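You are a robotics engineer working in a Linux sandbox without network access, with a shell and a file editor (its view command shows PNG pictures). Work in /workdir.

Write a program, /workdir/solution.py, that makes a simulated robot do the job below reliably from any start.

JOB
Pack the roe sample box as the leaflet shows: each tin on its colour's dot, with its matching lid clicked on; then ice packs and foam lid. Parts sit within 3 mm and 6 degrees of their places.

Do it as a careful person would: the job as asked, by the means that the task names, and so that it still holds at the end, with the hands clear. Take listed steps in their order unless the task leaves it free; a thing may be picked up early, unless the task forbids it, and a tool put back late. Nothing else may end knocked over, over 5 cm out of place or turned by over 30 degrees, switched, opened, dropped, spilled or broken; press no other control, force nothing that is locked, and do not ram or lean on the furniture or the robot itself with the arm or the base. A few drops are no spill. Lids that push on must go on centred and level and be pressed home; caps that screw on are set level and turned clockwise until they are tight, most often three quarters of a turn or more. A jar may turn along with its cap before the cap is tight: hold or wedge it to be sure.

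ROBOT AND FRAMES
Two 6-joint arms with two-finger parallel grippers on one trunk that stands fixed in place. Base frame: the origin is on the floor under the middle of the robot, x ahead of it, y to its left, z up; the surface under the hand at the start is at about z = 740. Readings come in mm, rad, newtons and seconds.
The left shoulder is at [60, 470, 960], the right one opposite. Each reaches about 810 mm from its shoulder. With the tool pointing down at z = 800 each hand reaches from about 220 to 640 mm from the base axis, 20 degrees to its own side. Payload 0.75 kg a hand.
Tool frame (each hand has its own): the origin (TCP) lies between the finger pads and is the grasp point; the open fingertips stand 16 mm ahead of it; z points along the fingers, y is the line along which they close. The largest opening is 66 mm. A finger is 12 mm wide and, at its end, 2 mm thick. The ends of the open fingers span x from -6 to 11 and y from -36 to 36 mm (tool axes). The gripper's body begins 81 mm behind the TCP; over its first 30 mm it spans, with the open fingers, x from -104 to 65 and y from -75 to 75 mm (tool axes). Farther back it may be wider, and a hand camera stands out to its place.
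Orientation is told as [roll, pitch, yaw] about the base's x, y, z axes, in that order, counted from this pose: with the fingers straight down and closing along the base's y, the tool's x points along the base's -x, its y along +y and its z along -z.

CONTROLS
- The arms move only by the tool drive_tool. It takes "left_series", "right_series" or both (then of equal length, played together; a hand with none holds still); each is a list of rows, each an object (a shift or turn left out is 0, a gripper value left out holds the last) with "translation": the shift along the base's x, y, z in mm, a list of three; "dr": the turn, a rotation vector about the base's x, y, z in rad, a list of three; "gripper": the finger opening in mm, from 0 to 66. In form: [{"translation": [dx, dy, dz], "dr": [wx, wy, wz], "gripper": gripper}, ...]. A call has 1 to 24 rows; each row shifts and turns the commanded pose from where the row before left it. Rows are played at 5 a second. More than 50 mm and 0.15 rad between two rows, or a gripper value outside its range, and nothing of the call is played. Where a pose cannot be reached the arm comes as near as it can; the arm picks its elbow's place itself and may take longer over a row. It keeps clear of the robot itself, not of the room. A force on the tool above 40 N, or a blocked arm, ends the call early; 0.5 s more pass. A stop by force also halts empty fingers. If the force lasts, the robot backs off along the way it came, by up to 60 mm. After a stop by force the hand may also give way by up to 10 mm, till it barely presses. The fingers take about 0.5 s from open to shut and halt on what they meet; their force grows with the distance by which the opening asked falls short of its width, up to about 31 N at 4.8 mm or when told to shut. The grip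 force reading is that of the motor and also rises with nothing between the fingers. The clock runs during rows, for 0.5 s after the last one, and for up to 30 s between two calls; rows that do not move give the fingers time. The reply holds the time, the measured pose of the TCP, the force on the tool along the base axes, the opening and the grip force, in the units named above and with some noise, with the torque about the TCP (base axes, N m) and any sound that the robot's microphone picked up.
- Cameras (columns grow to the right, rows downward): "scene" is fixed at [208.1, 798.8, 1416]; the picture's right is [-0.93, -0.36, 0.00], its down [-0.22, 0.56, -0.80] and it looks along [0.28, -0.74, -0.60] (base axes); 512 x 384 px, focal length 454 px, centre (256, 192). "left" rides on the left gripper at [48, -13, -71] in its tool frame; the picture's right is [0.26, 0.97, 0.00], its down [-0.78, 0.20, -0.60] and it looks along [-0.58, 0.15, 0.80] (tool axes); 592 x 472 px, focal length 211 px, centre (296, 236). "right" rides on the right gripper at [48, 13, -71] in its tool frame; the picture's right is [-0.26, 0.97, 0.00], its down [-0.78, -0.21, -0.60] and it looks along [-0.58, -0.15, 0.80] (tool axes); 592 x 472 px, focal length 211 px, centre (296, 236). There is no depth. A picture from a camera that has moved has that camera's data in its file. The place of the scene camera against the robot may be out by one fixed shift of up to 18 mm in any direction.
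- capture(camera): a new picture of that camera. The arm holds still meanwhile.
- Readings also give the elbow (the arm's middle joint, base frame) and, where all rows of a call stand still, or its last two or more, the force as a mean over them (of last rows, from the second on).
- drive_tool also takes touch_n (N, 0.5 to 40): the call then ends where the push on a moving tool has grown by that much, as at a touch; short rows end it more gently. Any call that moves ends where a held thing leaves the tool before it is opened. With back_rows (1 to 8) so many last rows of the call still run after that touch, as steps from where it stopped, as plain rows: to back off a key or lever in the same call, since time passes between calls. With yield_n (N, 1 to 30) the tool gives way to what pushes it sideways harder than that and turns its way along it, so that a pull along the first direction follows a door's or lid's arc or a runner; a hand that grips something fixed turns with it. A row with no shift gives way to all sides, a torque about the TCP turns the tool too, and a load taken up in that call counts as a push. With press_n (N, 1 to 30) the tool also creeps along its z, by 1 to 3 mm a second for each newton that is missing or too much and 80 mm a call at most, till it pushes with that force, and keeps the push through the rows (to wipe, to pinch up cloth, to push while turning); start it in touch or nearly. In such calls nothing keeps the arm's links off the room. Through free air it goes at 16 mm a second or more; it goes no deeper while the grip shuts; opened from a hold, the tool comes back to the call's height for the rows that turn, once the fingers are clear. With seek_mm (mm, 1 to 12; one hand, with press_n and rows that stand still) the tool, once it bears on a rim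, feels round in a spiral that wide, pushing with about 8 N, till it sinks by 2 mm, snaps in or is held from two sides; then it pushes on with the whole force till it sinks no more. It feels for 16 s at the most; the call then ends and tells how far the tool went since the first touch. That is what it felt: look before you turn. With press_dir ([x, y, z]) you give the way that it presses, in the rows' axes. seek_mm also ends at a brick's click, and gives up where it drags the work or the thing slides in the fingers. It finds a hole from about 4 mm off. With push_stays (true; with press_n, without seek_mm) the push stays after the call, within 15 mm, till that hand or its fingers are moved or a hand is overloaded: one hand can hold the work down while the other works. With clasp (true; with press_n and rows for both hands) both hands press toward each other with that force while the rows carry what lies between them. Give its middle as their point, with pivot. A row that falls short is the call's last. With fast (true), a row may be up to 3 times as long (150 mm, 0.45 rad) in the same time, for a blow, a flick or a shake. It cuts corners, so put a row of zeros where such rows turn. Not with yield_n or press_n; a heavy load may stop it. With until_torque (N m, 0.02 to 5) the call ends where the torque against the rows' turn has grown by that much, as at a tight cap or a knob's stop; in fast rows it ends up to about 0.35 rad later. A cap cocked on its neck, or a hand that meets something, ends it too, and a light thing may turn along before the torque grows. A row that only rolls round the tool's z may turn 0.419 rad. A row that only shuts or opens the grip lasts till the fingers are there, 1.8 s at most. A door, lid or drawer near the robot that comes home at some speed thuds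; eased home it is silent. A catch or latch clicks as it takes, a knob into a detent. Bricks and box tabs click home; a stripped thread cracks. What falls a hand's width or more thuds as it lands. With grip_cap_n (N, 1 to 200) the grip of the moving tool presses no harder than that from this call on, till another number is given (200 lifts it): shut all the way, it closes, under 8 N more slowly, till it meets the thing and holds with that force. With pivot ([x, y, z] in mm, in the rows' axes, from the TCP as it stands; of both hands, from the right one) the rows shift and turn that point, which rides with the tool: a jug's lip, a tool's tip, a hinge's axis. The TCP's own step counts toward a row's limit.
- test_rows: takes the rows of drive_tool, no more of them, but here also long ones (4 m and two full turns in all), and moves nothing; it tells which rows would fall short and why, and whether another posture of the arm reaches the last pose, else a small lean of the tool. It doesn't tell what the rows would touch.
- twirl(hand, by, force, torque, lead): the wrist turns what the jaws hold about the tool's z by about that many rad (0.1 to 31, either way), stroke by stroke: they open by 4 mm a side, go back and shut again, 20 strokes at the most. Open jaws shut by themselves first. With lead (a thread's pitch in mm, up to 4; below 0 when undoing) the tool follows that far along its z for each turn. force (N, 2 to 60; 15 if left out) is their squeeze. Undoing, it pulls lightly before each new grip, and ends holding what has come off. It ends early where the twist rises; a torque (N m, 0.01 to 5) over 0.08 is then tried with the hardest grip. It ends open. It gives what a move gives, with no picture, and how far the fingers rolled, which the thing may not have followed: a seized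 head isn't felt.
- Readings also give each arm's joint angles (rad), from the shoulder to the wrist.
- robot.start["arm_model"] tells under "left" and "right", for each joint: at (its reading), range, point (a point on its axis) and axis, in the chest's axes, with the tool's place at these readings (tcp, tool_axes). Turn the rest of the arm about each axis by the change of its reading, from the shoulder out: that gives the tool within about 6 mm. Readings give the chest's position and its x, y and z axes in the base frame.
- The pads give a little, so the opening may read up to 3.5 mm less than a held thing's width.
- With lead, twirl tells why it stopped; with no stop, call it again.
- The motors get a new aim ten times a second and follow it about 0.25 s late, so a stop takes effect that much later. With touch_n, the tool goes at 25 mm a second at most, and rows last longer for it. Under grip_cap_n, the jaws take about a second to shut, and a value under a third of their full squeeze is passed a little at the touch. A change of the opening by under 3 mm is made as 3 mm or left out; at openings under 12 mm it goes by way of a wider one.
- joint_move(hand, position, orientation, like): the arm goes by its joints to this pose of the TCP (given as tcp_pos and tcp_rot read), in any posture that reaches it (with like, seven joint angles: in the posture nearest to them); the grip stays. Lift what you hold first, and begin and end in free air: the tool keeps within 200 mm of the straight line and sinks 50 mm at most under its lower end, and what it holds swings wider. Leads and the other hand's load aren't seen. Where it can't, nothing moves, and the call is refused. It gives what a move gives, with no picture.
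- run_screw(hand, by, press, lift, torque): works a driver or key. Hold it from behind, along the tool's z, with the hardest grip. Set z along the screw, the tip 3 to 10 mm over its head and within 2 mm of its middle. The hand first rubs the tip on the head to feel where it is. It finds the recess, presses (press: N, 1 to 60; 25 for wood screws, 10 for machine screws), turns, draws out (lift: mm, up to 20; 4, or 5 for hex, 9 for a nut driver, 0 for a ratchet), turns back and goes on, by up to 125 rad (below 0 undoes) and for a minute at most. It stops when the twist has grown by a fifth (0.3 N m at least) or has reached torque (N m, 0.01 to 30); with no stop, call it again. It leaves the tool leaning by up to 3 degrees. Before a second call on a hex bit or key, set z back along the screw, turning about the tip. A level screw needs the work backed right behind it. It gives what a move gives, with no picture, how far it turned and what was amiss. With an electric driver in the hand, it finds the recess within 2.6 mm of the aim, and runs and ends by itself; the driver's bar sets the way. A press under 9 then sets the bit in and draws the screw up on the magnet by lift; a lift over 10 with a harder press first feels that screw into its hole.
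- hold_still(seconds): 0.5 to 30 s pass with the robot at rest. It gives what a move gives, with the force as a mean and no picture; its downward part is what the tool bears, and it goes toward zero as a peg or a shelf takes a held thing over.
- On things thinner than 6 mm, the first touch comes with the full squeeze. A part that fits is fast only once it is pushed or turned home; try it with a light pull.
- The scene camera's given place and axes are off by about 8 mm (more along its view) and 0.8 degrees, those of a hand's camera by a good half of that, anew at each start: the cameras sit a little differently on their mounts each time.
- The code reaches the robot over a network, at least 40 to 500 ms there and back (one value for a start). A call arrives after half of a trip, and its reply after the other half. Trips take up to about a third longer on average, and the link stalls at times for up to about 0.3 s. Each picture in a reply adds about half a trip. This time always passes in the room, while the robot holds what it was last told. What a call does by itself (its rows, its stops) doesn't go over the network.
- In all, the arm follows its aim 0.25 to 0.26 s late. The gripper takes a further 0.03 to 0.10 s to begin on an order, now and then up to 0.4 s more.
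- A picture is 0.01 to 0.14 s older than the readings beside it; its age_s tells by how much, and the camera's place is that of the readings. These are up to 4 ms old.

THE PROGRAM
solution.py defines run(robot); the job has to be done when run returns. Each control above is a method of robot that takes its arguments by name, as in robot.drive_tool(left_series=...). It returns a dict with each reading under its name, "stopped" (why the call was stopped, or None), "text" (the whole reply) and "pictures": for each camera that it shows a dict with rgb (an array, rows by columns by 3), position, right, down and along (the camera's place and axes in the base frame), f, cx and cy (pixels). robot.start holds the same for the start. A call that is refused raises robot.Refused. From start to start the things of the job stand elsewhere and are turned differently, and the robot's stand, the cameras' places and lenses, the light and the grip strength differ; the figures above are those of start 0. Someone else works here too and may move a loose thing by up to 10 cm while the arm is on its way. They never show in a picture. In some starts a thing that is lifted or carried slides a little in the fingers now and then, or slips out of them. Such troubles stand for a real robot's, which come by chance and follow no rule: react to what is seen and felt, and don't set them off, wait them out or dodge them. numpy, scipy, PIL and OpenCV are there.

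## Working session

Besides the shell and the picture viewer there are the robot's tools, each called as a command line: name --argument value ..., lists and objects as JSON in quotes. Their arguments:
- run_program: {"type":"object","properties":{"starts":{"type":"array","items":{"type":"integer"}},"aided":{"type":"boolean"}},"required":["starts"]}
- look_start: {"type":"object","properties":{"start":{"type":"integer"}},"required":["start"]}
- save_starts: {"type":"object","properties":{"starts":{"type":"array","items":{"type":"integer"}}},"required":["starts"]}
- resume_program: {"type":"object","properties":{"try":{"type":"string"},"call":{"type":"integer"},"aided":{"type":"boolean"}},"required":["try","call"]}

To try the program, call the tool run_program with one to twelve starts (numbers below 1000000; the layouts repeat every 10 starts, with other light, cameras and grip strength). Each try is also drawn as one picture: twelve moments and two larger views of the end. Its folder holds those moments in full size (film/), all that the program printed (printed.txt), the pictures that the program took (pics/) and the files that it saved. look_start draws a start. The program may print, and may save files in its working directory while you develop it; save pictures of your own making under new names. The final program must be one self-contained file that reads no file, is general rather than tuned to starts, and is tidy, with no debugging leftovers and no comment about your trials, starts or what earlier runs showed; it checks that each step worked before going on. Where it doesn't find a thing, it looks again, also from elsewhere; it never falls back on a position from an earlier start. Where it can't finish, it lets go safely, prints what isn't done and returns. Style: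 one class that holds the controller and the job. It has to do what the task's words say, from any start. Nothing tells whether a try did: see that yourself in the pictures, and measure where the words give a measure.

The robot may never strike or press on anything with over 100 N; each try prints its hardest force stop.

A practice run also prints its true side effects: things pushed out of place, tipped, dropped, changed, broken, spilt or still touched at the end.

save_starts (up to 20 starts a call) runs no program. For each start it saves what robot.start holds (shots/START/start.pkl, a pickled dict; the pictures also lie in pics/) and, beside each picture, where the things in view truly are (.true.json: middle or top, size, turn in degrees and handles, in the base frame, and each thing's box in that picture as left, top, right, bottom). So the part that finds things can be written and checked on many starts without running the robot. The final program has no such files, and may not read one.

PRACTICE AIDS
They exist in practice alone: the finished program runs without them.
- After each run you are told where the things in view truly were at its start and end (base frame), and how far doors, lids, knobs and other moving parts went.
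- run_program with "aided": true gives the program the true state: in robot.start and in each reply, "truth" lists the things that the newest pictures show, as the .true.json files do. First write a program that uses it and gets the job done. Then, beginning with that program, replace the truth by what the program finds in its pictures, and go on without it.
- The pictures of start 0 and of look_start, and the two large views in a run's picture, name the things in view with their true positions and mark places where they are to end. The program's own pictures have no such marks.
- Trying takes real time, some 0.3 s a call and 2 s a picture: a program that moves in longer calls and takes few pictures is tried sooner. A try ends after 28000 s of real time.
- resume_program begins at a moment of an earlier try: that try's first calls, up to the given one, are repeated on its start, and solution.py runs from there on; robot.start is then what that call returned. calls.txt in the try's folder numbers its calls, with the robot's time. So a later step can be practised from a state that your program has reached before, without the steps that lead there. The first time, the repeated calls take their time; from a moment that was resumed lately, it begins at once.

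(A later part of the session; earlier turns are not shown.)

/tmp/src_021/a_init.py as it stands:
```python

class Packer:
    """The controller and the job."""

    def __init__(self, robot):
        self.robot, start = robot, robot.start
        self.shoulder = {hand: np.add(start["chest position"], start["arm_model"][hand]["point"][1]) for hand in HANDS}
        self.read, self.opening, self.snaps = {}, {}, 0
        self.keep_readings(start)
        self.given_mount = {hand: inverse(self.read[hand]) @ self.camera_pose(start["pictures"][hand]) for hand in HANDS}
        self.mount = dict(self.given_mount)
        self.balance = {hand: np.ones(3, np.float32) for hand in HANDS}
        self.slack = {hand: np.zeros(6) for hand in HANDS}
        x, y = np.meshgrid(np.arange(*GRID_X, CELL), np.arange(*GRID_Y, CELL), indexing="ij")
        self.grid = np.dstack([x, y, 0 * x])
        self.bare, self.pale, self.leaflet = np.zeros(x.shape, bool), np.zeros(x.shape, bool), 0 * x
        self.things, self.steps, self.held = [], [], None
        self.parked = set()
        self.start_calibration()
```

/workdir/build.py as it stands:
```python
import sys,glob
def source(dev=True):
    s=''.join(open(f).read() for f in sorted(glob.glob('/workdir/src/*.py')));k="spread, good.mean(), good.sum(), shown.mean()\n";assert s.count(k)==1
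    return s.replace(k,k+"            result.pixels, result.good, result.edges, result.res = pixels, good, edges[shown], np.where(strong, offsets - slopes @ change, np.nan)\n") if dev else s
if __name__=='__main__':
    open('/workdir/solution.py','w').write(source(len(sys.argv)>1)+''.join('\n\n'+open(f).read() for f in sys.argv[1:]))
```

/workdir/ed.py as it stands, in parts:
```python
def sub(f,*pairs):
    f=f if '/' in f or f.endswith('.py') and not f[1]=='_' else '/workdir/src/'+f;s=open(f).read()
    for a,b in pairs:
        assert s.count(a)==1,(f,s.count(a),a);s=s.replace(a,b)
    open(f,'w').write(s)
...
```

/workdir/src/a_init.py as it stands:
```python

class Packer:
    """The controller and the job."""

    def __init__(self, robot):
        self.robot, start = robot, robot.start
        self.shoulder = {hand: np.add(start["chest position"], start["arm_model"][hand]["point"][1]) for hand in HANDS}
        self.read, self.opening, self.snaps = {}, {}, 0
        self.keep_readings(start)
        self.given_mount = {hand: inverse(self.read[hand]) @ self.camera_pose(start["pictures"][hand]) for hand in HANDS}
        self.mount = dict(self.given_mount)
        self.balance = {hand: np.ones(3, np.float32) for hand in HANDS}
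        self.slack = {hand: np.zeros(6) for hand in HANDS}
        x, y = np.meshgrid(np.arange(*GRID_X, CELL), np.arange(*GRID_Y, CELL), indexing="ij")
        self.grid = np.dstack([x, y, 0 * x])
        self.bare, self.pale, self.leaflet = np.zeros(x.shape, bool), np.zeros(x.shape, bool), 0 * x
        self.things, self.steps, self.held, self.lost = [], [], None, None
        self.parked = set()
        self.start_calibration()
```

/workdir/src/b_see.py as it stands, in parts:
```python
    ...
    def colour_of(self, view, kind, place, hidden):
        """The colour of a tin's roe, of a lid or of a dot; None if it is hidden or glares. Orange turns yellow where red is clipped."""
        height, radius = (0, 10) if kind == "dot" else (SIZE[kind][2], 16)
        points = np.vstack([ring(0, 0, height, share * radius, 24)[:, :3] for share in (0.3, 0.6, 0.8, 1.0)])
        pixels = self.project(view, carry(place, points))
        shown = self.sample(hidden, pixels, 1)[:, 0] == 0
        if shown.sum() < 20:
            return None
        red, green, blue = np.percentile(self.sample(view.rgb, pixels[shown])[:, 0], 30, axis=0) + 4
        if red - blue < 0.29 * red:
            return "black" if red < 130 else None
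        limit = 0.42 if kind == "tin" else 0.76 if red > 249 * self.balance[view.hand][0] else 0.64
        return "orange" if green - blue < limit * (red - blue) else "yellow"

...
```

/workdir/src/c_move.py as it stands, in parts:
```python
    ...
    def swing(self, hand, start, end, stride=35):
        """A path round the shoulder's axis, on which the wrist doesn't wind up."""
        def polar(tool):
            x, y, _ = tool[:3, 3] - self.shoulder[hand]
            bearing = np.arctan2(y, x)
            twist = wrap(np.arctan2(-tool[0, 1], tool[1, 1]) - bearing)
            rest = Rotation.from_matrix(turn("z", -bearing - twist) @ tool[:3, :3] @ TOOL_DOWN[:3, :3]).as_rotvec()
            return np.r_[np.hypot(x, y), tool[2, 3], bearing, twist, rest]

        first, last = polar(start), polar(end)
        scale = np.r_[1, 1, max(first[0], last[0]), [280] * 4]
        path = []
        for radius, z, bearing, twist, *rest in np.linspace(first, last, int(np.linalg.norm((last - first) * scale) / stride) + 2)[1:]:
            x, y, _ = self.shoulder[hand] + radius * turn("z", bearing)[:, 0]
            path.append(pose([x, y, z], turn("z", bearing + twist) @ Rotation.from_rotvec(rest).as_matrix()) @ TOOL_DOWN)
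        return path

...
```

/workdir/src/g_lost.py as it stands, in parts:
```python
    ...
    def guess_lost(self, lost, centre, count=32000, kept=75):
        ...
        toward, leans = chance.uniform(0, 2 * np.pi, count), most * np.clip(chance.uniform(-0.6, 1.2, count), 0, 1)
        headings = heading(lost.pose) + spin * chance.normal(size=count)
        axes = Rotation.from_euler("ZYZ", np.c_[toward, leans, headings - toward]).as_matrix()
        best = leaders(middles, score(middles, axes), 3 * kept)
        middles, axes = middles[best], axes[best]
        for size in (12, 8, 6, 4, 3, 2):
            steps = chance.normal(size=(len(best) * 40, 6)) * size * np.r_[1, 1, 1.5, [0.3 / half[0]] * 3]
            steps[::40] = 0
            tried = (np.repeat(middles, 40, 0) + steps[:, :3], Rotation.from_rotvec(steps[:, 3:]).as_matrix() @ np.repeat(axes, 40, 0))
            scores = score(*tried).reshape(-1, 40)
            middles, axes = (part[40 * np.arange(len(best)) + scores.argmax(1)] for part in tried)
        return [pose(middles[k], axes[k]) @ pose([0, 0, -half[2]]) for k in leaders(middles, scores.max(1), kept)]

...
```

```bash
cd /workdir && cat src/d_plan.py; cat dev.py x4.py sm.py
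```

```text
    # ------------------------------------------------------------------ planning

    @staticmethod
    def gripper_points(opening):
        """Points on the outside of the gripper, in the tool's frame."""
        points = []
        for back in (0, 6, 12, 18, 26, 40, 56, 72):
            inner, outer, thick = np.minimum([4.8 + 0.35 * back, 4.8 + 0.21 * back, 2.4 + 0.4 * back], [25, 20, 28])
            for side in (-1, 1):
                points += [(x * inner, side * (opening / 2 + 0.1 * back), TIP - back) for x in (-1, 1)]
                points += [(x * outer, side * (opening / 2 + thick), TIP - back) for x in (-1, 0, 1)]
        points += [(x, y, z) for x in (-25, 25) for y in range(-75, 76, 15) for z in (-72, -110)]
        points += [(x, y, z) for x, z in ((42, -68), (60, -68), (65, -88), (65, -111)) for y in (-24, -8, 8, 24)]
        points += [(x, y, z) for x, z in ((-60, -81), (-85, -81), (-104, -90), (-115, -115)) for y in (-24, 0, 24)]
        return np.array(points + [(x, y, -170) for x in (-35, 35) for y in (-35, 35)], float)

    @staticmethod
    def rim(kind):
        """Points round a thing's underside."""
        a, b, _ = SIZE[kind]
        edges = [ring(0, 0, 0, a, 12)] if kind in ROUND else [line(*corners(a, b, 0)[[k - 1, k]], 9) for k in range(4)]
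        return np.vstack(edges)[:, :3]

    def hull(self, kind):
        """Points round a thing's underside and top."""
        return np.vstack([self.rim(kind) + [0, 0, level] for level in (0, SIZE[kind][2])])

    def solids(self, things):
        """The plinth, the box and some things as upright solids: (pose, half length, half width, height, corner radius)."""
        box, (a, b, height) = self.box_pose(), SIZE["box"]
        solids = [PLINTH, (box, a, b, BOX_DECK, 0)]
        for side in (-1, 1):
            solids.append((box @ pose([side * (a - BOX_WALL / 2), 0, 0]), BOX_WALL / 2, b, height, 0))
            solids.append((box @ pose([0, side * (b - BOX_WALL / 2), 0]), a, BOX_WALL / 2, height, 0))
        for kind, place in things:
            solids.append((place, *SIZE[kind], SIZE[kind][0] if kind in ROUND else 0))
            if kind == "cover":
                solids.append((place, *HANDLE, 0))
        return solids

    def obstacles(self, without=None):
        return self.solids(self.known(without))

    def cells(self, points):
        """The cells of the grid under some points, as an index."""
        return tuple(np.clip(((points[:, :2] - self.grid[0, 0, :2]) / CELL).astype(int), 0, np.array(self.bare.shape) - 1).T)

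    def clearance(self, points, solids):
        """How far each point is from the nearest solid or the leaflet; 25 at the most."""
        sheet = self.leaflet[self.cells(points)]
        gaps = np.where(sheet > 0, np.minimum((points[:, 2] - TABLE - sheet) / LEAFLET_SLOPE, 25), 25)
        for place, a, b, height, radius in solids:
            near = (points[:, 2] < place[2, 3] + height + 25) & (abs(points[:, :2] - place[:2, 3]) < np.hypot(a, b) + 25).all(1)
            local = (points[near] - place[:3, 3]) @ place[:3, :3]
            over = abs(local[:, :2]) - [a - radius, b - radius]
            aside = np.linalg.norm(np.maximum(over, 0), axis=1) + np.minimum(over.max(1), 0) - radius
            above = local[:, 2] - height
            gap = np.hypot(np.maximum(aside, 0), np.maximum(above, 0)) + np.minimum(np.maximum(aside, above), 0)
            gaps[near] = np.minimum(gaps[near], gap)
        return gaps

    def strain(self, hand, tools):
        """How hard each of some poses is for the arm; infinite where it is out of reach."""
        joints = self.joints_for(hand, tools)
        margin = np.minimum(joints - JOINT_LOW, JOINT_HIGH - joints).min(-1)
        stretch = np.maximum(1.3 - joints[..., 2], 0)
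        cost = 0.06 / (np.maximum(margin, 0) + 0.04) + 0.2 * (joints[..., 3] ** 2 + joints[..., 5] ** 2) + 6 * stretch ** 2
        return np.where(margin > 0, cost, np.inf)

    def rate(self, hand, places, holds, opening, solids):
        """Cost of the tool's pose for each place of a thing (rows) and each hold on it (columns)."""
        tools = (places[:, None] @ holds[None]).reshape(-1, 4, 4)
        cost = np.maximum(self.strain(hand, tools), self.strain(hand, raised(tools, 85)))
        able = np.isfinite(cost)
        if able.any():
            points = self.gripper_points(opening) @ np.swapaxes(tools[able, :3, :3], 1, 2) + tools[able, None, :3, 3]
            gaps = self.clearance(points.reshape(-1, 3), solids).reshape(points.shape[:2]).min(1)
            free = (gaps > 0) & (points[..., 2].min(1) > TABLE)
            cost[able] += np.where(free, 10 / (np.maximum(gaps, 0) + 2), np.inf)
        return cost.reshape(len(places), len(holds))

    @staticmethod
    def alike(kind, place, free=False):
        """The poses in which a thing looks the same, or with free, those of any heading."""
        count = 24 if kind in ROUND or free else 2
        return np.array([place @ pose(rotation=turn("z", 2 * np.pi * k / count)) for k in range(count)])

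    @staticmethod
    def holds(kind):
        """Ways to take a thing: the tool's poses on it before and after the grip has aligned it, and their costs."""
        tilts = np.radians(np.r_[-55:-34:5, 35:56:5] if kind == FLAT else np.arange(0 if kind in ROUND else -45, 51, 5))
        best = np.pi / 4 if kind == FLAT else 0
        slides = (0, -20, 20, -40, 40) if kind == "pack" else (0,) if kind in ROUND else (0, -15, 15)
        sides = np.radians((0, -8, 8, -16, 16) if kind == "pack" else (0,))
        ways = [(tilt, slide, side) for tilt in tilts for slide in slides for side in sides]
        ways += [(np.radians(tilt), slide, 0) for tilt, slide in OVERTURNED if kind in ROUND]
        before = [pointing([slide, 0, GRASP[kind][0]], 0, tilt, side) for tilt, slide, side in ways]
        after = [pointing([slide, 0, GRASP[kind][0]], 0, tilt) for tilt, slide, _ in ways]
        costs = [2 * (abs(tilt) - best) ** 2 + abs(slide) / 12 + 40 * abs(side) for tilt, slide, side in ways]
        return np.array(before), np.array(after), np.array(costs)

    def due(self):
        """The open steps of the first kind that isn't all in; among them the order is free."""
        left = [step for step in self.steps if not step.done]
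        return [step for step in left if step.kind == left[0].kind]

    def rate_seat(self, hand, step, holds):
        """The poses in which a thing can take its seat, and the cost of each of them with each hold."""
        places = self.alike(step.kind, self.box_pose() @ step.seat)
        return places, self.rate(hand, places, holds, step.opening, self.obstacles())

    def seating(self, colour):
        """For each hand, the cost of seating a thing of the kind that is due with each hold."""
        steps = [step for step in self.due() if step.colour == colour]
        after = self.holds(steps[0].kind)[1]
        return {hand: np.min([self.rate_seat(hand, step, after)[1].min(0) for step in steps], 0) for hand in HANDS}

    def choose_grasp(self, kind, place, solids, seating, opening=None):
        """The best way to take a thing. For a change of grip on the way, a hold that leans a little reaches widest."""
        (before, after, costs), opening = self.holds(kind), opening or GRASP[kind][2]
        relay = RELAY_COST + 20 * (np.arccos(np.clip(-after[:, 2, 2], -1, 1)) - 0.35) ** 2
        places, best = self.alike(kind, place), Record(cost=np.inf, hand=None, direct=False)
        for hand in HANDS:
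            total = self.rate(hand, places, before, opening, solids) + costs + np.minimum(seating[hand], relay)
            total += 40 * abs(places[:, 2, 1:2])
            which, way = np.unravel_index(total.argmin(), total.shape)
            if total[which, way] < best.cost:
                best = Record(cost=total[which, way], hand=hand, place=places[which], hold=before[way],
                              opening=opening, draw=None, direct=seating[hand][way] < relay[way])
        return best

    def choose_draw(self, kind, place, solids, seating):
        """The best way to draw a thing with a fingertip to where it can be taken. A finger that leans far holds badly."""
        leans = np.radians(np.mgrid[-40:41:20, 15:61:5, -30:31:10].reshape(3, -1).T)
        best, room = Record(cost=np.inf), min(self.clearance(carry(place, self.rim(kind)), solids).min() - 0.1, 6)
        for start, veer in product(self.alike(kind, place), (0,) if kind in ROUND else (0, -0.12, 0.12, -0.3, 0.3)):
            tip, way = carry(start, DRAW[kind]), -start[:3, :3] @ turn("z", veer)[:, 0]
            holds = {hand: inverse(start) @ np.array([pointing(tip, self.bearing(hand, tip) + twist, tilt, side)
                                                      for twist, tilt, side in leans]) for hand in HANDS}
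            costs = {hand: 0 for hand in HANDS}
            for length in range(0, 240, 20):
                end = pose(way * length) @ start
                for hand in HANDS:
                    slant = 80 * np.maximum(0.8 + holds[hand][:, 2, 2], 0)
                    costs[hand] = np.maximum(costs[hand], 2 * self.rate(hand, end[None], holds[hand], 0, solids)[0] + slant)
                hand = min(HANDS, key=lambda one: costs[one].min())
                cost, rim = costs[hand].min() + length / 40, carry(end, self.rim(kind))
                if cost >= best.cost or self.clearance(rim, solids).min() < room or not self.table[self.cells(rim)].all():
                    break
                cost += self.choose_grasp(kind, end, solids, seating).cost
                if cost < best.cost:
                    best = Record(cost=cost, hand=hand, place=start, hold=holds[hand][costs[hand].argmin()], opening=0,
                                  draw=way * length)
        return best

    def free_spots(self, kind):
        """Points on the bare table, and how much room each leaves round a thing."""
        bare = cv2.morphologyEx(self.bare.astype(np.uint8), cv2.MORPH_CLOSE, np.ones((5, 5)))
        room = CELL * cv2.distanceTransform(bare & self.table, cv2.DIST_L2, 3)[::8, ::8].ravel()
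        points = self.grid[::8, ::8].reshape(-1, 3) + [0, 0, TABLE]
        grown = [(place, a + 50, b + 50, height, radius + 50) for place, a, b, height, radius in self.obstacles()]
        room = np.minimum(room, self.clearance(points, grown) + 50) - SIZE[kind][1]
        return points[room > 18], room[room > 18]

    def stance(self):
        """The held thing's pose on a spot of the table. An ice pack that was taken flat can only be stood on end."""
        if abs(self.held.pose[1, 2]) < 0.7:
            return np.eye(4)
        (length, _, height), end = SIZE["pack"], np.sign(self.held.pose[2, 0])
        return pose([-end * height / 2, 0, length], turn("y", end * np.pi / 2))

    def choose_spot(self):
        """A free spot on the table for the held thing, from which it can best go on to its seat; else where it came from."""
        held, solids, seating, stance = self.held, self.obstacles(), self.seating(self.held.colour), self.stance()
        (points, room), (_, after, hold_costs) = self.free_spots(held.kind), self.holds(held.kind)
        if not len(points):
            return held.origin @ stance

        def ease(hand, holds):
            facing = np.array([pose(point, turn("z", self.bearing(hand, point))) for point in points])
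            tools = (facing[:, None] @ holds).reshape(-1, 4, 4)
            return np.maximum(self.strain(hand, tools), self.strain(hand, raised(tools, 85))).reshape(len(points), -1)

        promise = ease(held.hand, self.alike(held.kind, np.eye(4)) @ stance @ inverse(held.pose)).min(1) + 60 / room
        onward = {hand: hold_costs + np.minimum(seating[hand], RELAY_COST * (1 + (hand == held.hand))) for hand in HANDS}
        promise += np.min([(ease(hand, stance @ after) + onward[hand]).min(1) for hand in HANDS], 0)
        best, tried, rim = (np.inf, held.origin @ stance), 0, self.rim(held.kind)
        for point in points[np.argsort(promise)[:100]]:
            places = self.alike(held.kind, pose(point), free=True) @ stance
            costs = self.rate(held.hand, places, inverse(held.pose)[None], GRASP[held.kind][2], solids)[:, 0]
            costs += [20 / gap if gap > 12 else np.inf for gap in (self.clearance(carry(p, rim), solids).min() for p in places)]
            for which in np.argsort(costs)[:1 if held.kind in ROUND else 8]:
                if costs[which] < best[0]:
                    grasp = self.choose_grasp(held.kind, places[which], solids, seating)
                    onward = grasp.cost if grasp.direct or grasp.hand != held.hand else min(grasp.cost + RELAY_COST, 100)
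                    best = min(best, (costs[which] + onward, places[which]), key=lambda one: one[0])
                    tried += 1
            if tried > 24 and best[0] < RELAY_COST or tried > 100:
                break
        return best[1]

    def viewpoint(self, hand, target, height, twist=0.0):
        """A pose from which the hand's camera has a point in its clear field, as steeply as it can; or None."""
        for tilt in np.radians(np.arange(0, 56, 5)):
            bearing = self.bearing(hand, target) + twist
            tool = pointing([0, 0, 0], bearing, tilt)
            ray = (tool @ self.mount[hand])[:3, :3] @ [0, -0.6, 1]
            tool[:3, 3] = target + ray * height / ray[2] - tool[:3, :3] @ self.mount[hand][:3, 3]
            gaps = self.clearance(carry(tool, self.gripper_points(WIDE)), self.obstacles())
            if self.strain(hand, tool) < 2.5 and gaps.min() > 20:
                return tool
        return None
import pickle,time,copy
np.set_printoptions(suppress=True,linewidth=200,precision=2)
class Tap:
    def __init__(s,robot): s.r=robot;s.start=robot.start;s.Refused=robot.Refused;s.n=0;s.f=open('calls.pkl','wb');pickle.dump(s.start,s.f);s.last=s.start
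    def __getattr__(s,name):
        def call(**k):
            rep=getattr(s.r,name)(**k);s.n+=1;s.last=rep
            slim={a:b for a,b in rep.items() if a!='pictures'};slim['pictures']={c:{a:(cv2.imencode('.png',b)[1] if a=='rgb' else b) for a,b in p.items()} for c,p in rep.get('pictures',{}).items()}
            pickle.dump((name,k,slim),s.f);s.f.flush();return rep
        return call
LOG=open('log.txt','w')
def log(*a): print(*a,file=LOG,flush=True)
def hold_pose(at,yaw,tilt):
    R=turn('z',yaw)@turn('y',-tilt)@TOOL_DOWN[:3,:3]
    return pose(np.array(at,float)-TIP*R[:,2],R)
def up(p,z): return nudge(p,np.array([0,0,z,0,0,0.]))
def save_state(p):
    import types
    pickle.dump({k:v for k,v in vars(p).items() if k not in('robot','reply') and not isinstance(v,types.FunctionType)},open('state.pkl','wb'))
def instrument(p,r):
    D=[1,1,1,57.3,57.3,57.3];stack=[]
    def wrapm(name,pre=None,post=None):
        f=getattr(p,name)
        def g(*a,**k):
            if pre: log(r.n,name,pre(*a,**k))
            try: o=f(*a,**k)
            except Exception as e:
                if pre: log(r.n,name,'RAISED',repr(e))
                raise
            if post:
                s=post(o,*a,**k)
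                if s is not None: log(r.n,' ',name,s)
            return o
        setattr(p,name,g)
    def F(h): return 'F%s op%.1f %s %s'%(np.array(p.reply[h+'_wrist_force']).round(),p.opening[h],(p.reply['stopped'] or '')[:90],' '.join(l for l in p.reply['text'].split('\n') if 'heard' in l.lower()))
    def truth_rel(kind,at):
        T=r.last.get('truth')
        if not T: return ''
        T=T['things'] if isinstance(T,dict) else T
        B=[t for t in T if 'sample' in t['name']]
        if not B: return ''
        c=np.array(B[0]['centre'][:2]+[740.]);e=at-p.box_pose()[:3,3]+[0,0,SIZE[kind][2]/2 if kind!='cover' else 22]
        C=[t for t in T if {'tin':'roe tin','lid':'tin lid','pack':'pack','cover':'box lid'}[kind] in t['name']]
        if not C: return ''
        m=min(C,key=lambda t:np.linalg.norm(t['centre']-c-e));return 'est-true %s'%(e-(m['centre']-c)).round(1)
    last={}
    FF=open('fits.pkl','wb')
    def fitpost(o,view,kind,*a,**k):
        if kind!='fingers' and not cur.get('mute'): pickle.dump((r.n,kind,{a:getattr(view,a) for a in ('hand','camera','f','centre','opening','read')},{a:b for a,b in vars(o).items()},p.mount,p.balance),FF);FF.flush()
        if kind not in last or o.count>last[kind].count: last[kind]=o
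    def q(kind):
        o=last.pop(kind,None);return '-' if o is None else '%.2f/%d'%(o.share,o.count)
    wrapm('fit',post=fitpost);wrapm('look',post=lambda o,*a:last.clear())
    cur={}
    def inspre(step,seat): cur['step']=step;return '%s %s %s'%(step.kind,step.seat[:2,3],p.held.hand)
    def alignpost(o):
        c=p.carrying();s=p.box_pose()@cur['step'].seat;h=p.held.hand;ax=turn('z',p.bearing(h,c[:3,3]))
        return '%s box %s cont %s held %s rel(rad,tan,z) %s lean %.1f yaw %.1f inhand %s %s'%(o,q('box'),q('contents'),q(p.held.kind),((c-s)[:3,3]@ax).round(1),np.degrees(lean(c)),np.degrees(wrap(heading(c)-heading(s),np.pi)),p.held.pose[:3,3].round(1),truth_rel(p.held.kind,c[:3,3]))
    wrapm('insert',inspre,lambda o,*a:o);wrapm('align',post=alignpost)
    wrapm('enter_seat',post=lambda o,s,i:'%s lean %.1f'%(o,np.degrees(lean(p.carrying()))))
    wrapm('sink',post=lambda o,g:'%s %s'%((between(g,p.carrying())*D).round(1),F(p.held.hand)))
    wrapm('choose_thing',post=lambda o:'%s %s %s %s cost %.1f tilt %.0f'%(o[1].kind,o[1].colour,o[1].pose[:2,3].round(),o[0].hand,o[0].cost,np.degrees(np.arccos(-o[0].hold[2,2]*.999999))))
    wrapm('pick',lambda:'',lambda o:p.held and 'held %s op %.1f'%(p.held.pose[:3,3].round(1),p.opening[p.held.hand]))
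    wrapm('learn',post=lambda o,v,f:'%s %.2f/%d/%.2f sur %.1f step %s'%(f.kind,f.share,f.count,f.shown,f.surprise,(f.step*D).round(1)) if hasattr(f,'kind') else None)
    wrapm('lower',post=lambda o,h,g,**k:'%s %s %s'%(o,(between(g,p.tool(h))*D).round(1),F(h)))
    wrapm('set_down',lambda:'');wrapm('choose_spot',post=lambda o:None if o is None else o[:2,3])
    wrapm('draw',lambda h,t,ho,l:(h,l,(t.pose@ho)[2,:3]));wrapm('press',lambda h,s:cur.update(press=s) or p.snaps>s.snaps,lambda o,h,s:cur.update(press=0) or ('clicked' if p.snaps>s.snaps else 'False'))
    wrapm('creep',post=lambda o,h,*a,**k:'%s %s'%(((p.tool(h)[:3,3]-(p.box_pose()@cur['press'].seat)[:3,3])).round(1),F(h)) if cur.get('press') else None)
    wrapm('sight_seated',post=lambda o,v,s:'box %s top %s %s %s'%(q('box'),q(s.kind+' top'),None if o is None else (between(s.seat,o)*D).round(1),'' if o is None else truth_rel(s.kind,(p.box_pose()@o)[:3,3])))
    wrapm('detour',post=lambda o,h,pa:'%.0f'%max(distance(a,b) for a,b in zip(o,pa)) if max(distance(a,b) for a,b in zip(o,pa))>1 else None)
    g0=p.go_on
    def go_on(go):
        try: g0(go)
        except (RuntimeError,ValueError) as e: log(r.n,'recover',repr(e));raise
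    p.go_on=go_on
    wrapm('look_round',lambda x,*a:x)
    def lostpre(l,c):
        import gzip,types
        d={k:v for k,v in vars(p).items() if k not in('robot','reply','grid','lost') and not isinstance(v,types.FunctionType)}
        V=[Record(**{**{k:x for k,x in vars(v).items() if k not in('masks','boxed')},'rgb':v.rgb.astype(np.float16)}) for v in l.views]
        pickle.dump((d,Record(**{**vars(l),'views':V,'centre':c}),TR[-400:]),gzip.open('lost_%d.pkl.gz'%r.n,'wb',1));cur['mute']=1;return l.kind,l.colour,len(V)
    def lostpost(o,l,c):
        cur['mute']=0;me,P,k=o;c=carry(P,[0,0,22 if k=='cover' else SIZE[k][2]/2]);C=[t for t in TR[-40:] if {'tin':'roe tin','lid':'tin lid','pack':'pack',FLAT:'pack','cover':'box lid'}[k] in t['name'] and (l.colour or '') in t['name']]
        m=min(C[::-1],key=lambda t:np.linalg.norm(t['centre']-c)) if C else None
        return '%s merit %.0f at %s inbox %s lean %.0f true %s'%(k,me,c.round(),carry(inverse(p.box_pose()),c).round(),np.degrees(lean(P)),m and (m['centre'],m['tilt']))
    TR=[]
    def capt(o,h):
        t=r.last.get('truth') or [];TR.extend(t['things'] if isinstance(t,dict) else t)
    wrapm('capture',post=capt);wrapm('spot_lost',lostpre,lostpost);wrapm('turn_over',lambda:'');wrapm('scour',post=lambda o,l:o);wrapm('lose',lambda t,x:(t.kind,x[:3,3].round()))
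    wrapm('approach',lambda g,t,s:'%s hold %.0f op %.0f cost %.1f'%(g.hand,np.degrees(np.arccos(-g.hold[2,2]*.999999)),g.opening,g.cost))
    wrapm('sight_fallen',post=lambda o,v,l,s:'%s %s'%(q(l.kind),(between(l.pose,o)*D).round(1)));wrapm('survey',lambda *a:a)
    wrapm('play',post=lambda o,h,*a,**k:F(h) if o or 'heard' in p.reply['text'] else None)
def run(robot):
    import traceback
    r=Tap(robot);p=Packer(r);instrument(p,r)
    try: p.work()
    except Exception as e: log(traceback.format_exc());print(r.n,repr(e))
    print(r.n,'done',sum(s.done for s in p.steps))
import sys,re,glob,collections
for d in sorted(sum((glob.glob('/workdir/runs/%s*'%a) for a in sys.argv[1:]),[])):
    L=open(d+'/log.txt').read().split('\n');out=[];cur=None
    for l in L:
        w=l.split()
        if len(w)<2: continue
        if w[1]=='choose_thing': out.append('|%s %s%s%s%s'%(w[0],w[2][0].upper(),w[3][0] if w[3]!='None' else '',[x for x in w if x in('left','right')][0][0],w[-1]))
        elif w[1]=='recover': out.append('!'+'-'.join(l.split("'")[1].split()[-2:]))
        elif w[1]=='set_down' and 'RAISED' not in l: out.append('sd')
        elif w[1]=='play': out.append('seek' if 'sank' in l or 'felt' in l or 'feel' in l else '' if 'heard: snap' in l and 'stopped' not in l else 'PLAY('+l.split('op',1)[1][5:70].strip()+')')
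        elif w[1]=='draw': out.append('DRAW')
        elif w[1]=='survey': out.append('SURVEY')
        elif '   press False' in l: out.append('noclick')
        elif 'Error' in l and 'RAISED' not in l: out.append(l[:80])
    print(d[-11:],' '.join(x for x in out if x)[:int(1500)])
```

```bash
cd /workdir && cat > /tmp/e.py <<'EOF'
from ed import sub
sub('b_see.py',('''        """The colour of a tin's roe, of a lid or of a dot; None if it is hidden or glares. Orange turns yellow where red is clipped."""
''','''        """The colour of a tin's roe, of a lid or of a dot; None if it is hidden or glares.

        Orange turns yellow where red is clipped, so the limit between them moves there.
        """
'''))
sub('c_move.py',('''        path = []
        for radius, z, bearing, twist, *rest in np.linspace(first, last, int(np.linalg.norm((last - first) * scale) / stride) + 2)[1:]:
''','''        path, count = [], int(np.linalg.norm((last - first) * scale) / stride) + 1
        for radius, z, bearing, twist, *rest in np.linspace(first, last, count + 1)[1:]:
'''))
sub('g_lost.py',('''            tried = (np.repeat(middles, 40, 0) + steps[:, :3], Rotation.from_rotvec(steps[:, 3:]).as_matrix() @ np.repeat(axes, 40, 0))
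''','''            turns = Rotation.from_rotvec(steps[:, 3:]).as_matrix()
            tried = (np.repeat(middles, 40, 0) + steps[:, :3], turns @ np.repeat(axes, 40, 0))
'''))
s=open('/workdir/src/a_init.py').read()
open('/workdir/src/a_init.py','w').write('\n'+s)
EOF
PYTHONPATH=/workdir:$PYTHONPATH python3 /tmp/e.py; python3 build.py; grep -n -B3 -A1 '^class Packer' solution.py; python3 - <<'EOF'
import re
s=open('/workdir/solution.py').read()
for m in re.finditer(r'\n\n\n+(?=    )',s): print('multi blank at',s[:m.start()].count('\n'))
for m in re.finditer(r'\n\n\n\n',s): print('triple at',s[:m.start()].count('\n'))
# unused names
import ast
t=ast.parse(s)
defs=[n.name for n in ast.walk(t) if isinstance(n,ast.FunctionDef)]
for d in defs:
    if len(re.findall(r'\b'+d+r'\b',s))<2: print('unused def',d)
for n in t.body:
    if isinstance(n,ast.Assign):
        for x in ast.walk(n.targets[0]):
            if isinstance(x,ast.Name) and len(re.findall(r'\b'+x.id+r'\b',s))<2: print('unused const',x.id)
for f in ast.walk(t):
    if isinstance(f,ast.FunctionDef):
        st={x.id for x in ast.walk(f) if isinstance(x,ast.Name) and isinstance(x.ctx,ast.Store)}|{a.arg for a in f.args.args}
        ld={x.id for x in ast.walk(f) if isinstance(x,ast.Name) and isinstance(x.ctx,ast.Load)}
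        u=st-ld-{'_','self'}
        if u: print(f.name,u)
EOF
```

```text
151-PLINTH = (pose([-20, 0, TABLE]), 200, 700, 145, 0)      # the robot's own platform, as an obstacle
152-
153-
154:class Packer:
155-    """The controller and the job."""
unused def run
unused def __init__
```

```bash
cd /workdir && python3 build.py dev.py x4.py && rm -rf keep/src_044 && cp -r src keep/src_044 && python3 -c "import ast;ast.parse(open('solution.py').read())"
```

```text
(no output)
```

run_program --starts '[72,73,74,75,76,77,78,79,80,81]'

```text
start 72: the program ran to its end; ended at 1065 s after 793 calls; force stops 0; side effects: none; picture: runs/044_start72/film.png
truly, at the start (base frame, mm): orange roe tin middle [620.0, 256.0, 757.0], turned -94.0 degrees; orange roe tin middle [541.0, 173.0, 757.0], turned -134.0 degrees; black roe tin middle [466.0, 371.0, 757.0], turned -11.0 degrees; black roe tin middle [698.0, 243.0, 757.0], turned 52.0 degrees; yellow roe tin middle [534.0, 282.0, 757.0], turned 138.0 degrees; yellow roe tin middle [447.0, 177.0, 757.0], turned 24.0 degrees; small ice pack middle [308.0, -111.0, 760.0], turned -74.0 degrees; small ice pack middle [401.0, -167.0, 760.0], turned 112.0 degrees; foam box lid middle [482.0, -495.0, 762.0], turned -146.0 degrees; orange tin lid middle [364.0, 311.0, 746.0], turned -122.0 degrees; orange tin lid middle [383.0, 23.0, 746.0], turned -105.0 degrees; black tin lid middle [639.0, 405.0, 746.0], turned -14.0 degrees; black tin lid middle [330.0, 143.0, 746.0], turned 87.0 degrees; yellow tin lid middle [447.0, 465.0, 746.0], turned -172.0 degrees; yellow tin lid middle [448.0, 266.0, 746.0], turned -86.0 degrees; foam sample box middle [545.0, -50.0, 771.0], turned -90.0 degrees
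truly, at the end (base frame, mm): orange roe tin middle [511.0, 22.0, 771.0], turned -95.0 degrees; orange roe tin middle [581.0, 23.0, 771.0], turned -104.0 degrees; black roe tin middle [581.0, -48.0, 771.0], turned 51.0 degrees; black roe tin middle [511.0, -47.0, 771.0], turned -99.0 degrees; yellow roe tin middle [581.0, -118.0, 771.0], turned -50.0 degrees; small ice pack middle [545.0, 75.0, 774.0], turned -180.0 degrees; foam box lid middle [544.0, -48.0, 817.0], turned 90.0 degrees; orange tin lid middle [581.0, 23.0, 784.0], turned 149.0 degrees; orange tin lid middle [511.0, 22.0, 784.0], turned -77.0 degrees; black tin lid middle [581.0, -48.0, 784.0], turned 0.0 degrees; black tin lid middle [511.0, -47.0, 785.0], turned 73.0 degrees; yellow tin lid middle [581.0, -118.0, 785.0], turned 84.0 degrees
793 done 15

start 73: the program ran to its end; ended at 860 s after 639 calls; force stops 0; side effects: none; picture: runs/044_start73/film.png
truly, at the start (base frame, mm): orange roe tin middle [567.0, 360.0, 757.0], turned -89.0 degrees; orange roe tin middle [643.0, 422.0, 757.0], turned -177.0 degrees; black roe tin middle [495.0, 331.0, 757.0], turned 146.0 degrees; black roe tin middle [731.0, 272.0, 757.0], turned -8.0 degrees; yellow roe tin middle [564.0, 471.0, 757.0], turned 108.0 degrees; yellow roe tin middle [301.0, 168.0, 757.0], turned -118.0 degrees; small ice pack middle [275.0, -104.0, 760.0], turned 105.0 degrees; small ice pack middle [623.0, 6.0, 760.0], turned -85.0 degrees; foam box lid middle [458.0, -408.0, 762.0], turned -131.0 degrees; orange tin lid middle [310.0, 293.0, 746.0], turned 178.0 degrees; orange tin lid middle [329.0, 63.0, 746.0], turned 107.0 degrees; black tin lid middle [350.0, 421.0, 746.0], turned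 -12.0 degrees; black tin lid middle [400.0, 239.0, 746.0], turned -98.0 degrees; yellow tin lid middle [488.0, 207.0, 746.0], turned 84.0 degrees; yellow tin lid middle [403.0, 339.0, 746.0], turned -21.0 degrees; foam sample box middle [495.0, 0.0, 771.0], turned -90.0 degrees
truly, at the end (base frame, mm): orange roe tin middle [457.0, 67.0, 771.0], turned -105.0 degrees; orange roe tin middle [528.0, 68.0, 771.0], turned 137.0 degrees; black roe tin middle [458.0, -2.0, 771.0], turned 145.0 degrees; black roe tin middle [528.0, -2.0, 771.0], turned -9.0 degrees; yellow roe tin middle [527.0, -73.0, 771.0], turned -162.0 degrees; small ice pack middle [492.0, 119.0, 774.0], turned 0.0 degrees; foam box lid middle [492.0, -3.0, 817.0], turned 90.0 degrees; orange tin lid middle [528.0, 68.0, 784.0], turned -122.0 degrees; orange tin lid middle [458.0, 67.0, 785.0], turned 119.0 degrees; black tin lid middle [528.0, -2.0, 784.0], turned -131.0 degrees; black tin lid middle [458.0, -2.0, 784.0], turned -98.0 degrees; yellow tin lid middle [527.0, -73.0, 784.0], turned 129.0 degrees
639 done 15

start 74: the program ran to its end; ended at 948 s after 659 calls; force stops 0; side effects: none; picture: runs/044_start74/film.png
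truly, at the start (base frame, mm): orange roe tin middle [379.0, 84.0, 757.0], turned -77.0 degrees; orange roe tin middle [514.0, -76.0, 757.0], turned -81.0 degrees; black roe tin middle [590.0, 115.0, 757.0], turned -47.0 degrees; black roe tin middle [647.0, -255.0, 757.0], turned -20.0 degrees; yellow roe tin middle [281.0, 15.0, 757.0], turned 66.0 degrees; yellow roe tin middle [512.0, 206.0, 757.0], turned -132.0 degrees; small ice pack middle [337.0, -241.0, 760.0], turned -93.0 degrees; small ice pack middle [324.0, -401.0, 760.0], turned 39.0 degrees; foam box lid middle [386.0, -681.0, 762.0], turned -80.0 degrees; orange tin lid middle [360.0, 231.0, 746.0], turned 153.0 degrees; orange tin lid middle [276.0, -226.0, 746.0], turned -164.0 degrees; black tin lid middle [575.0, 18.0, 746.0], turned 25.0 degrees; black tin lid middle [291.0, -112.0, 746.0], turned 61.0 degrees; yellow tin lid middle [243.0, 112.0, 746.0], turned -52.0 degrees; yellow tin lid middle [383.0, -19.0, 746.0], turned 120.0 degrees; foam sample box middle [495.0, -300.0, 771.0], turned -90.0 degrees
truly, at the end (base frame, mm): orange roe tin middle [531.0, -232.0, 771.0], turned -111.0 degrees; black roe tin middle [532.0, -302.0, 771.0], turned -5.0 degrees; small ice pack middle [498.0, -179.0, 774.0], turned -180.0 degrees; small ice pack middle [497.0, -424.0, 774.0], turned 0.0 degrees; foam box lid middle [498.0, -302.0, 817.0], turned 90.0 degrees; orange tin lid middle [531.0, -232.0, 784.0], turned 78.0 degrees; orange tin lid middle [462.0, -232.0, 784.0], turned -150.0 degrees; black tin lid middle [532.0, -302.0, 784.0], turned -47.0 degrees; black tin lid middle [461.0, -301.0, 785.0], turned 30.0 degrees; yellow tin lid middle [463.0, -371.0, 784.0], turned -37.0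 degrees; yellow tin lid middle [532.0, -371.0, 785.0], turned 76.0 degrees; foam sample box middle [497.0, -301.0, 771.0], turned -90.0 degrees
659 done 15

start 75: the program ran to its end; ended at 955 s after 579 calls; force stops 0; side effects: rb lid1 is still touched; picture: runs/044_start75/film.png
truly, at the start (base frame, mm): orange roe tin middle [554.0, 190.0, 757.0], turned -128.0 degrees; orange roe tin middle [552.0, 105.0, 757.0], turned 6.0 degrees; black roe tin middle [715.0, 213.0, 757.0], turned 118.0 degrees; black roe tin middle [633.0, 108.0, 757.0], turned -57.0 degrees; yellow roe tin middle [638.0, 297.0, 757.0], turned -99.0 degrees; yellow roe tin middle [553.0, 304.0, 757.0], turned -24.0 degrees; small ice pack middle [318.0, -94.0, 760.0], turned -83.0 degrees; small ice pack middle [397.0, -162.0, 760.0], turned 93.0 degrees; foam box lid middle [510.0, -538.0, 762.0], turned 159.0 degrees; orange tin lid middle [338.0, 179.0, 746.0], turned 107.0 degrees; orange tin lid middle [458.0, 73.0, 746.0], turned -51.0 degrees; black tin lid middle [446.0, 325.0, 746.0], turned 176.0 degrees; black tin lid middle [333.0, 31.0, 746.0], turned -32.0 degrees; yellow tin lid middle [355.0, 309.0, 746.0], turned -107.0 degrees; yellow tin lid middle [443.0, 161.0, 746.0], turned -14.0 degrees; foam sample box middle [545.0, -150.0, 771.0], turned -90.0 degrees
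truly, at the end (base frame, mm): orange roe tin middle [509.0, -80.0, 771.0], turned -127.0 degrees; orange roe tin middle [580.0, -80.0, 771.0], turned -53.0 degrees; black roe tin middle [581.0, -149.0, 771.0], turned 119.0 degrees; black roe tin middle [510.0, -151.0, 771.0], turned -70.0 degrees; yellow roe tin middle [512.0, -220.0, 771.0], turned -113.0 degrees; yellow roe tin middle [582.0, -219.0, 771.0], turned -52.0 degrees; small ice pack middle [318.0, -94.0, 760.0], turned -83.0 degrees; small ice pack middle [397.0, -162.0, 760.0], turned 93.0 degrees; foam box lid middle [510.0, -538.0, 762.0], turned 159.0 degrees; orange tin lid middle [580.0, -80.0, 784.0], turned 79.0 degrees; orange tin lid middle [484.0, -34.0, 1297.0], turned -17.0 degrees; black tin lid middle [446.0, 325.0, 746.0], turned 176.0 degrees; black tin lid middle [510.0, -151.0, 784.0], turned -62.0 degrees; yellow tin lid middle [443.0, 161.0, 746.0], turned -14.0 degrees
Not packed: orange tin lid, black tin lid, yellow tin lid, yellow tin lid, ice pack, ice pack, foam lid (the wrist flipped over)
554 done 8

start 76: the program ran to its end; ended at 1218 s after 723 calls; force stops 0; side effects: none; picture: runs/044_start76/film.png
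truly, at the start (base frame, mm): orange roe tin middle [352.0, 313.0, 757.0], turned 54.0 degrees; orange roe tin middle [463.0, 479.0, 757.0], turned -164.0 degrees; black roe tin middle [505.0, 383.0, 757.0], turned -14.0 degrees; black roe tin middle [645.0, 216.0, 757.0], turned -13.0 degrees; yellow roe tin middle [617.0, 328.0, 757.0], turned 94.0 degrees; yellow roe tin middle [551.0, 197.0, 757.0], turned -143.0 degrees; small ice pack middle [376.0, -35.0, 760.0], turned 170.0 degrees; small ice pack middle [378.0, -162.0, 760.0], turned -107.0 degrees; foam box lid middle [536.0, -350.0, 762.0], turned 5.0 degrees; orange tin lid middle [397.0, 49.0, 746.0], turned 47.0 degrees; orange tin lid middle [388.0, 156.0, 746.0], turned 31.0 degrees; black tin lid middle [591.0, 417.0, 746.0], turned -34.0 degrees; black tin lid middle [481.0, 294.0, 746.0], turned 150.0 degrees; yellow tin lid middle [344.0, 466.0, 746.0], turned 43.0 degrees; yellow tin lid middle [746.0, 256.0, 746.0], turned -66.0 degrees; foam sample box middle [545.0, -50.0, 771.0], turned -90.0 degrees
truly, at the end (base frame, mm): orange roe tin middle [578.0, 19.0, 771.0], turned -37.0 degrees; black roe tin middle [579.0, -52.0, 771.0], turned -11.0 degrees; yellow roe tin middle [578.0, -122.0, 771.0], turned 14.0 degrees; small ice pack middle [544.0, 71.0, 774.0], turned -180.0 degrees; foam box lid middle [544.0, -52.0, 817.0], turned 90.0 degrees; orange tin lid middle [509.0, 18.0, 784.0], turned 62.0 degrees; orange tin lid middle [578.0, 19.0, 784.0], turned 120.0 degrees; black tin lid middle [509.0, -51.0, 785.0], turned -108.0 degrees; black tin lid middle [579.0, -52.0, 784.0], turned -176.0 degrees; yellow tin lid middle [578.0, -122.0, 784.0], turned 158.0 degrees
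723 done 15

start 77: the program ran to its end; ended at 1133 s after 700 calls; force stops 0; side effects: none; picture: runs/044_start77/film.png
truly, at the start (base frame, mm): orange roe tin middle [537.0, 337.0, 757.0], turned -99.0 degrees; orange roe tin middle [578.0, 252.0, 757.0], turned 177.0 degrees; black roe tin middle [504.0, 166.0, 757.0], turned -141.0 degrees; black roe tin middle [678.0, 144.0, 757.0], turned -114.0 degrees; yellow roe tin middle [638.0, 327.0, 757.0], turned -164.0 degrees; yellow roe tin middle [424.0, 468.0, 757.0], turned -125.0 degrees; small ice pack middle [319.0, 120.0, 760.0], turned 176.0 degrees; small ice pack middle [320.0, -68.0, 760.0], turned 79.0 degrees; foam box lid middle [449.0, -442.0, 762.0], turned 123.0 degrees; orange tin lid middle [375.0, 260.0, 746.0], turned 103.0 degrees; orange tin lid middle [425.0, 181.0, 746.0], turned -9.0 degrees; black tin lid middle [457.0, 338.0, 746.0], turned -83.0 degrees; black tin lid middle [287.0, 196.0, 746.0], turned -51.0 degrees; yellow tin lid middle [303.0, 374.0, 746.0], turned -180.0 degrees; yellow tin lid middle [575.0, 423.0, 746.0], turned 135.0 degrees; foam sample box middle [495.0, -50.0, 771.0], turned -90.0 degrees
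truly, at the end (base frame, mm): orange roe tin middle [528.0, 22.0, 771.0], turned 176.0 degrees; black roe tin middle [528.0, -48.0, 771.0], turned -114.0 degrees; black roe tin middle [458.0, -49.0, 771.0], turned -176.0 degrees; yellow roe tin middle [529.0, -119.0, 771.0], turned 142.0 degrees; small ice pack middle [494.0, 73.0, 774.0], turned 180.0 degrees; foam box lid middle [493.0, -49.0, 817.0], turned 90.0 degrees; orange tin lid middle [528.0, 22.0, 784.0], turned 161.0 degrees; orange tin lid middle [459.0, 22.0, 784.0], turned 19.0 degrees; black tin lid middle [458.0, -49.0, 785.0], turned 5.0 degrees; black tin lid middle [528.0, -48.0, 785.0], turned 37.0 degrees; yellow tin lid middle [529.0, -119.0, 784.0], turned 134.0 degrees
700 done 15

start 78: the program ran to its end; ended at 1030 s after 754 calls; force stops 0; side effects: none; picture: runs/044_start78/film.png
truly, at the start (base frame, mm): orange roe tin middle [649.0, 222.0, 757.0], turned 165.0 degrees; orange roe tin middle [421.0, 380.0, 757.0], turned -79.0 degrees; black roe tin middle [771.0, 311.0, 757.0], turned 139.0 degrees; black roe tin middle [516.0, 198.0, 757.0], turned -163.0 degrees; yellow roe tin middle [676.0, 299.0, 757.0], turned 73.0 degrees; yellow roe tin middle [373.0, 301.0, 757.0], turned -89.0 degrees; small ice pack middle [274.0, -95.0, 760.0], turned 88.0 degrees; small ice pack middle [367.0, -79.0, 760.0], turned 93.0 degrees; foam box lid middle [526.0, -467.0, 762.0], turned -84.0 degrees; orange tin lid middle [343.0, 142.0, 746.0], turned 123.0 degrees; orange tin lid middle [511.0, 116.0, 746.0], turned -59.0 degrees; black tin lid middle [295.0, 397.0, 746.0], turned 80.0 degrees; black tin lid middle [291.0, 31.0, 746.0], turned 47.0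 degrees; yellow tin lid middle [294.0, 226.0, 746.0], turned -83.0 degrees; yellow tin lid middle [560.0, 276.0, 746.0], turned 179.0 degrees; foam sample box middle [495.0, -100.0, 771.0], turned -90.0 degrees
truly, at the end (base frame, mm): orange roe tin middle [529.0, -30.0, 771.0], turned 138.0 degrees; orange roe tin middle [459.0, -30.0, 771.0], turned -138.0 degrees; black roe tin middle [459.0, -100.0, 771.0], turned -70.0 degrees; black roe tin middle [530.0, -99.0, 771.0], turned 109.0 degrees; yellow roe tin middle [529.0, -169.0, 771.0], turned 153.0 degrees; small ice pack middle [494.0, 23.0, 774.0], turned 180.0 degrees; foam box lid middle [495.0, -99.0, 817.0], turned -90.0 degrees; orange tin lid middle [529.0, -30.0, 784.0], turned 109.0 degrees; orange tin lid middle [459.0, -30.0, 784.0], turned -16.0 degrees; black tin lid middle [530.0, -98.0, 785.0], turned 96.0 degrees; black tin lid middle [459.0, -100.0, 784.0], turned 18.0 degrees; yellow tin lid middle [529.0, -169.0, 784.0], turned -67.0 degrees
754 done 15

start 79: the program ran to its end; ended at 1409 s after 792 calls; force stops 0; side effects: none; picture: runs/044_start79/film.png
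truly, at the start (base frame, mm): orange roe tin middle [435.0, 111.0, 757.0], turned -158.0 degrees; orange roe tin middle [637.0, 232.0, 757.0], turned -116.0 degrees; black roe tin middle [699.0, 350.0, 757.0], turned -59.0 degrees; black roe tin middle [603.0, 97.0, 757.0], turned 178.0 degrees; yellow roe tin middle [423.0, 319.0, 757.0], turned 157.0 degrees; yellow roe tin middle [675.0, 75.0, 757.0], turned -161.0 degrees; small ice pack middle [361.0, -97.0, 760.0], turned -166.0 degrees; small ice pack middle [365.0, -285.0, 760.0], turned -159.0 degrees; foam box lid middle [527.0, -529.0, 762.0], turned 162.0 degrees; orange tin lid middle [354.0, 3.0, 746.0], turned -60.0 degrees; orange tin lid middle [361.0, 200.0, 746.0], turned 10.0 degrees; black tin lid middle [457.0, 230.0, 746.0], turned -132.0 degrees; black tin lid middle [341.0, 84.0, 746.0], turned -5.0 degrees; yellow tin lid middle [339.0, 347.0, 746.0], turned -58.0 degrees; yellow tin lid middle [521.0, 85.0, 746.0], turned 0.0 degrees; foam sample box middle [545.0, -150.0, 771.0], turned -90.0 degrees
truly, at the end (base frame, mm): black roe tin middle [579.0, -151.0, 771.0], turned -105.0 degrees; yellow roe tin middle [579.0, -222.0, 771.0], turned 131.0 degrees; small ice pack middle [543.0, -29.0, 774.0], turned -180.0 degrees; foam box lid middle [544.0, -151.0, 817.0], turned -90.0 degrees; orange tin lid middle [509.0, -81.0, 784.0], turned -91.0 degrees; orange tin lid middle [578.0, -81.0, 784.0], turned -15.0 degrees; black tin lid middle [509.0, -152.0, 784.0], turned 168.0 degrees; black tin lid middle [579.0, -151.0, 784.0], turned -33.0 degrees; yellow tin lid middle [579.0, -222.0, 784.0], turned -177.0 degrees; yellow tin lid middle [509.0, -222.0, 784.0], turned -58.0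 degrees; foam sample box middle [544.0, -151.0, 771.0], turned -90.0 degrees
792 done 15

start 80: the program ran to its end; ended at 1442 s after 823 calls; force stops 0; side effects: none; picture: runs/044_start80/film.png
truly, at the start (base frame, mm): orange roe tin middle [610.0, 222.0, 757.0], turned -104.0 degrees; orange roe tin middle [347.0, -46.0, 757.0], turned 19.0 degrees; black roe tin middle [518.0, 229.0, 757.0], turned 9.0 degrees; black roe tin middle [571.0, 125.0, 757.0], turned -61.0 degrees; yellow roe tin middle [627.0, 322.0, 757.0], turned 77.0 degrees; yellow roe tin middle [294.0, 214.0, 757.0], turned -66.0 degrees; small ice pack middle [431.0, 148.0, 760.0], turned -162.0 degrees; small ice pack middle [316.0, -174.0, 760.0], turned -153.0 degrees; foam box lid middle [526.0, -493.0, 762.0], turned -19.0 degrees; orange tin lid middle [480.0, 311.0, 746.0], turned 82.0 degrees; orange tin lid middle [640.0, 421.0, 746.0], turned 80.0 degrees; black tin lid middle [383.0, 262.0, 746.0], turned 75.0 degrees; black tin lid middle [265.0, -90.0, 746.0], turned -14.0 degrees; yellow tin lid middle [307.0, 79.0, 746.0], turned 115.0 degrees; yellow tin lid middle [400.0, 353.0, 746.0], turned -64.0 degrees; foam sample box middle [495.0, -100.0, 771.0], turned -90.0 degrees
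truly, at the end (base frame, mm): orange roe tin middle [530.0, -30.0, 771.0], turned -178.0 degrees; orange roe tin middle [460.0, -29.0, 771.0], turned 19.0 degrees; black roe tin middle [459.0, -100.0, 771.0], turned -36.0 degrees; black roe tin middle [530.0, -99.0, 771.0], turned -76.0 degrees; yellow roe tin middle [530.0, -170.0, 771.0], turned 174.0 degrees; small ice pack middle [495.0, 22.0, 774.0], turned 180.0 degrees; foam box lid middle [494.0, -100.0, 817.0], turned 90.0 degrees; orange tin lid middle [530.0, -30.0, 784.0], turned -8.0 degrees; orange tin lid middle [460.0, -29.0, 784.0], turned 81.0 degrees; black tin lid middle [531.0, -99.0, 785.0], turned -56.0 degrees; black tin lid middle [459.0, -100.0, 784.0], turned -103.0 degrees; yellow tin lid middle [530.0, -170.0, 784.0], turned -169.0 degrees
823 done 15

start 81: the program ran to its end; ended at 1338 s after 949 calls; force stops 0; side effects: none; picture: runs/044_start81/film.png
truly, at the start (base frame, mm): orange roe tin middle [572.0, 336.0, 757.0], turned 36.0 degrees; orange roe tin middle [504.0, 60.0, 757.0], turned 20.0 degrees; black roe tin middle [404.0, 102.0, 757.0], turned 63.0 degrees; black roe tin middle [649.0, 134.0, 757.0], turned 110.0 degrees; yellow roe tin middle [462.0, 242.0, 757.0], turned 40.0 degrees; yellow roe tin middle [296.0, -46.0, 757.0], turned -145.0 degrees; small ice pack middle [323.0, -147.0, 760.0], turned -169.0 degrees; small ice pack middle [317.0, -228.0, 760.0], turned -26.0 degrees; foam box lid middle [447.0, -585.0, 762.0], turned 19.0 degrees; orange tin lid middle [274.0, 302.0, 746.0], turned 173.0 degrees; orange tin lid middle [727.0, 253.0, 746.0], turned -35.0 degrees; black tin lid middle [312.0, 210.0, 746.0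], turned 11.0 degrees; black tin lid middle [301.0, 88.0, 746.0], turned -60.0 degrees; yellow tin lid middle [477.0, 371.0, 746.0], turned 169.0 degrees; yellow tin lid middle [546.0, 170.0, 746.0], turned 146.0 degrees; foam sample box middle [495.0, -150.0, 771.0], turned -90.0 degrees
truly, at the end (base frame, mm): orange roe tin middle [528.0, -79.0, 771.0], turned 5.0 degrees; orange roe tin middle [459.0, -79.0, 771.0], turned -41.0 degrees; black roe tin middle [530.0, -149.0, 771.0], turned 48.0 degrees; yellow roe tin middle [530.0, -218.0, 771.0], turned -22.0 degrees; small ice pack middle [495.0, -271.0, 774.0], turned -180.0 degrees; foam box lid middle [495.0, -148.0, 817.0], turned 90.0 degrees; orange tin lid middle [528.0, -79.0, 784.0], turned -141.0 degrees; orange tin lid middle [459.0, -79.0, 784.0], turned 161.0 degrees; black tin lid middle [458.0, -149.0, 785.0], turned 41.0 degrees; black tin lid middle [530.0, -149.0, 784.0], turned -105.0 degrees; yellow tin lid middle [530.0, -218.0, 784.0], turned 93.0 degrees; yellow tin lid middle [460.0, -219.0, 784.0], turned 88.0 degrees; foam sample box middle [494.0, -148.0, 771.0], turned -90.0 degrees
949 done 15
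```

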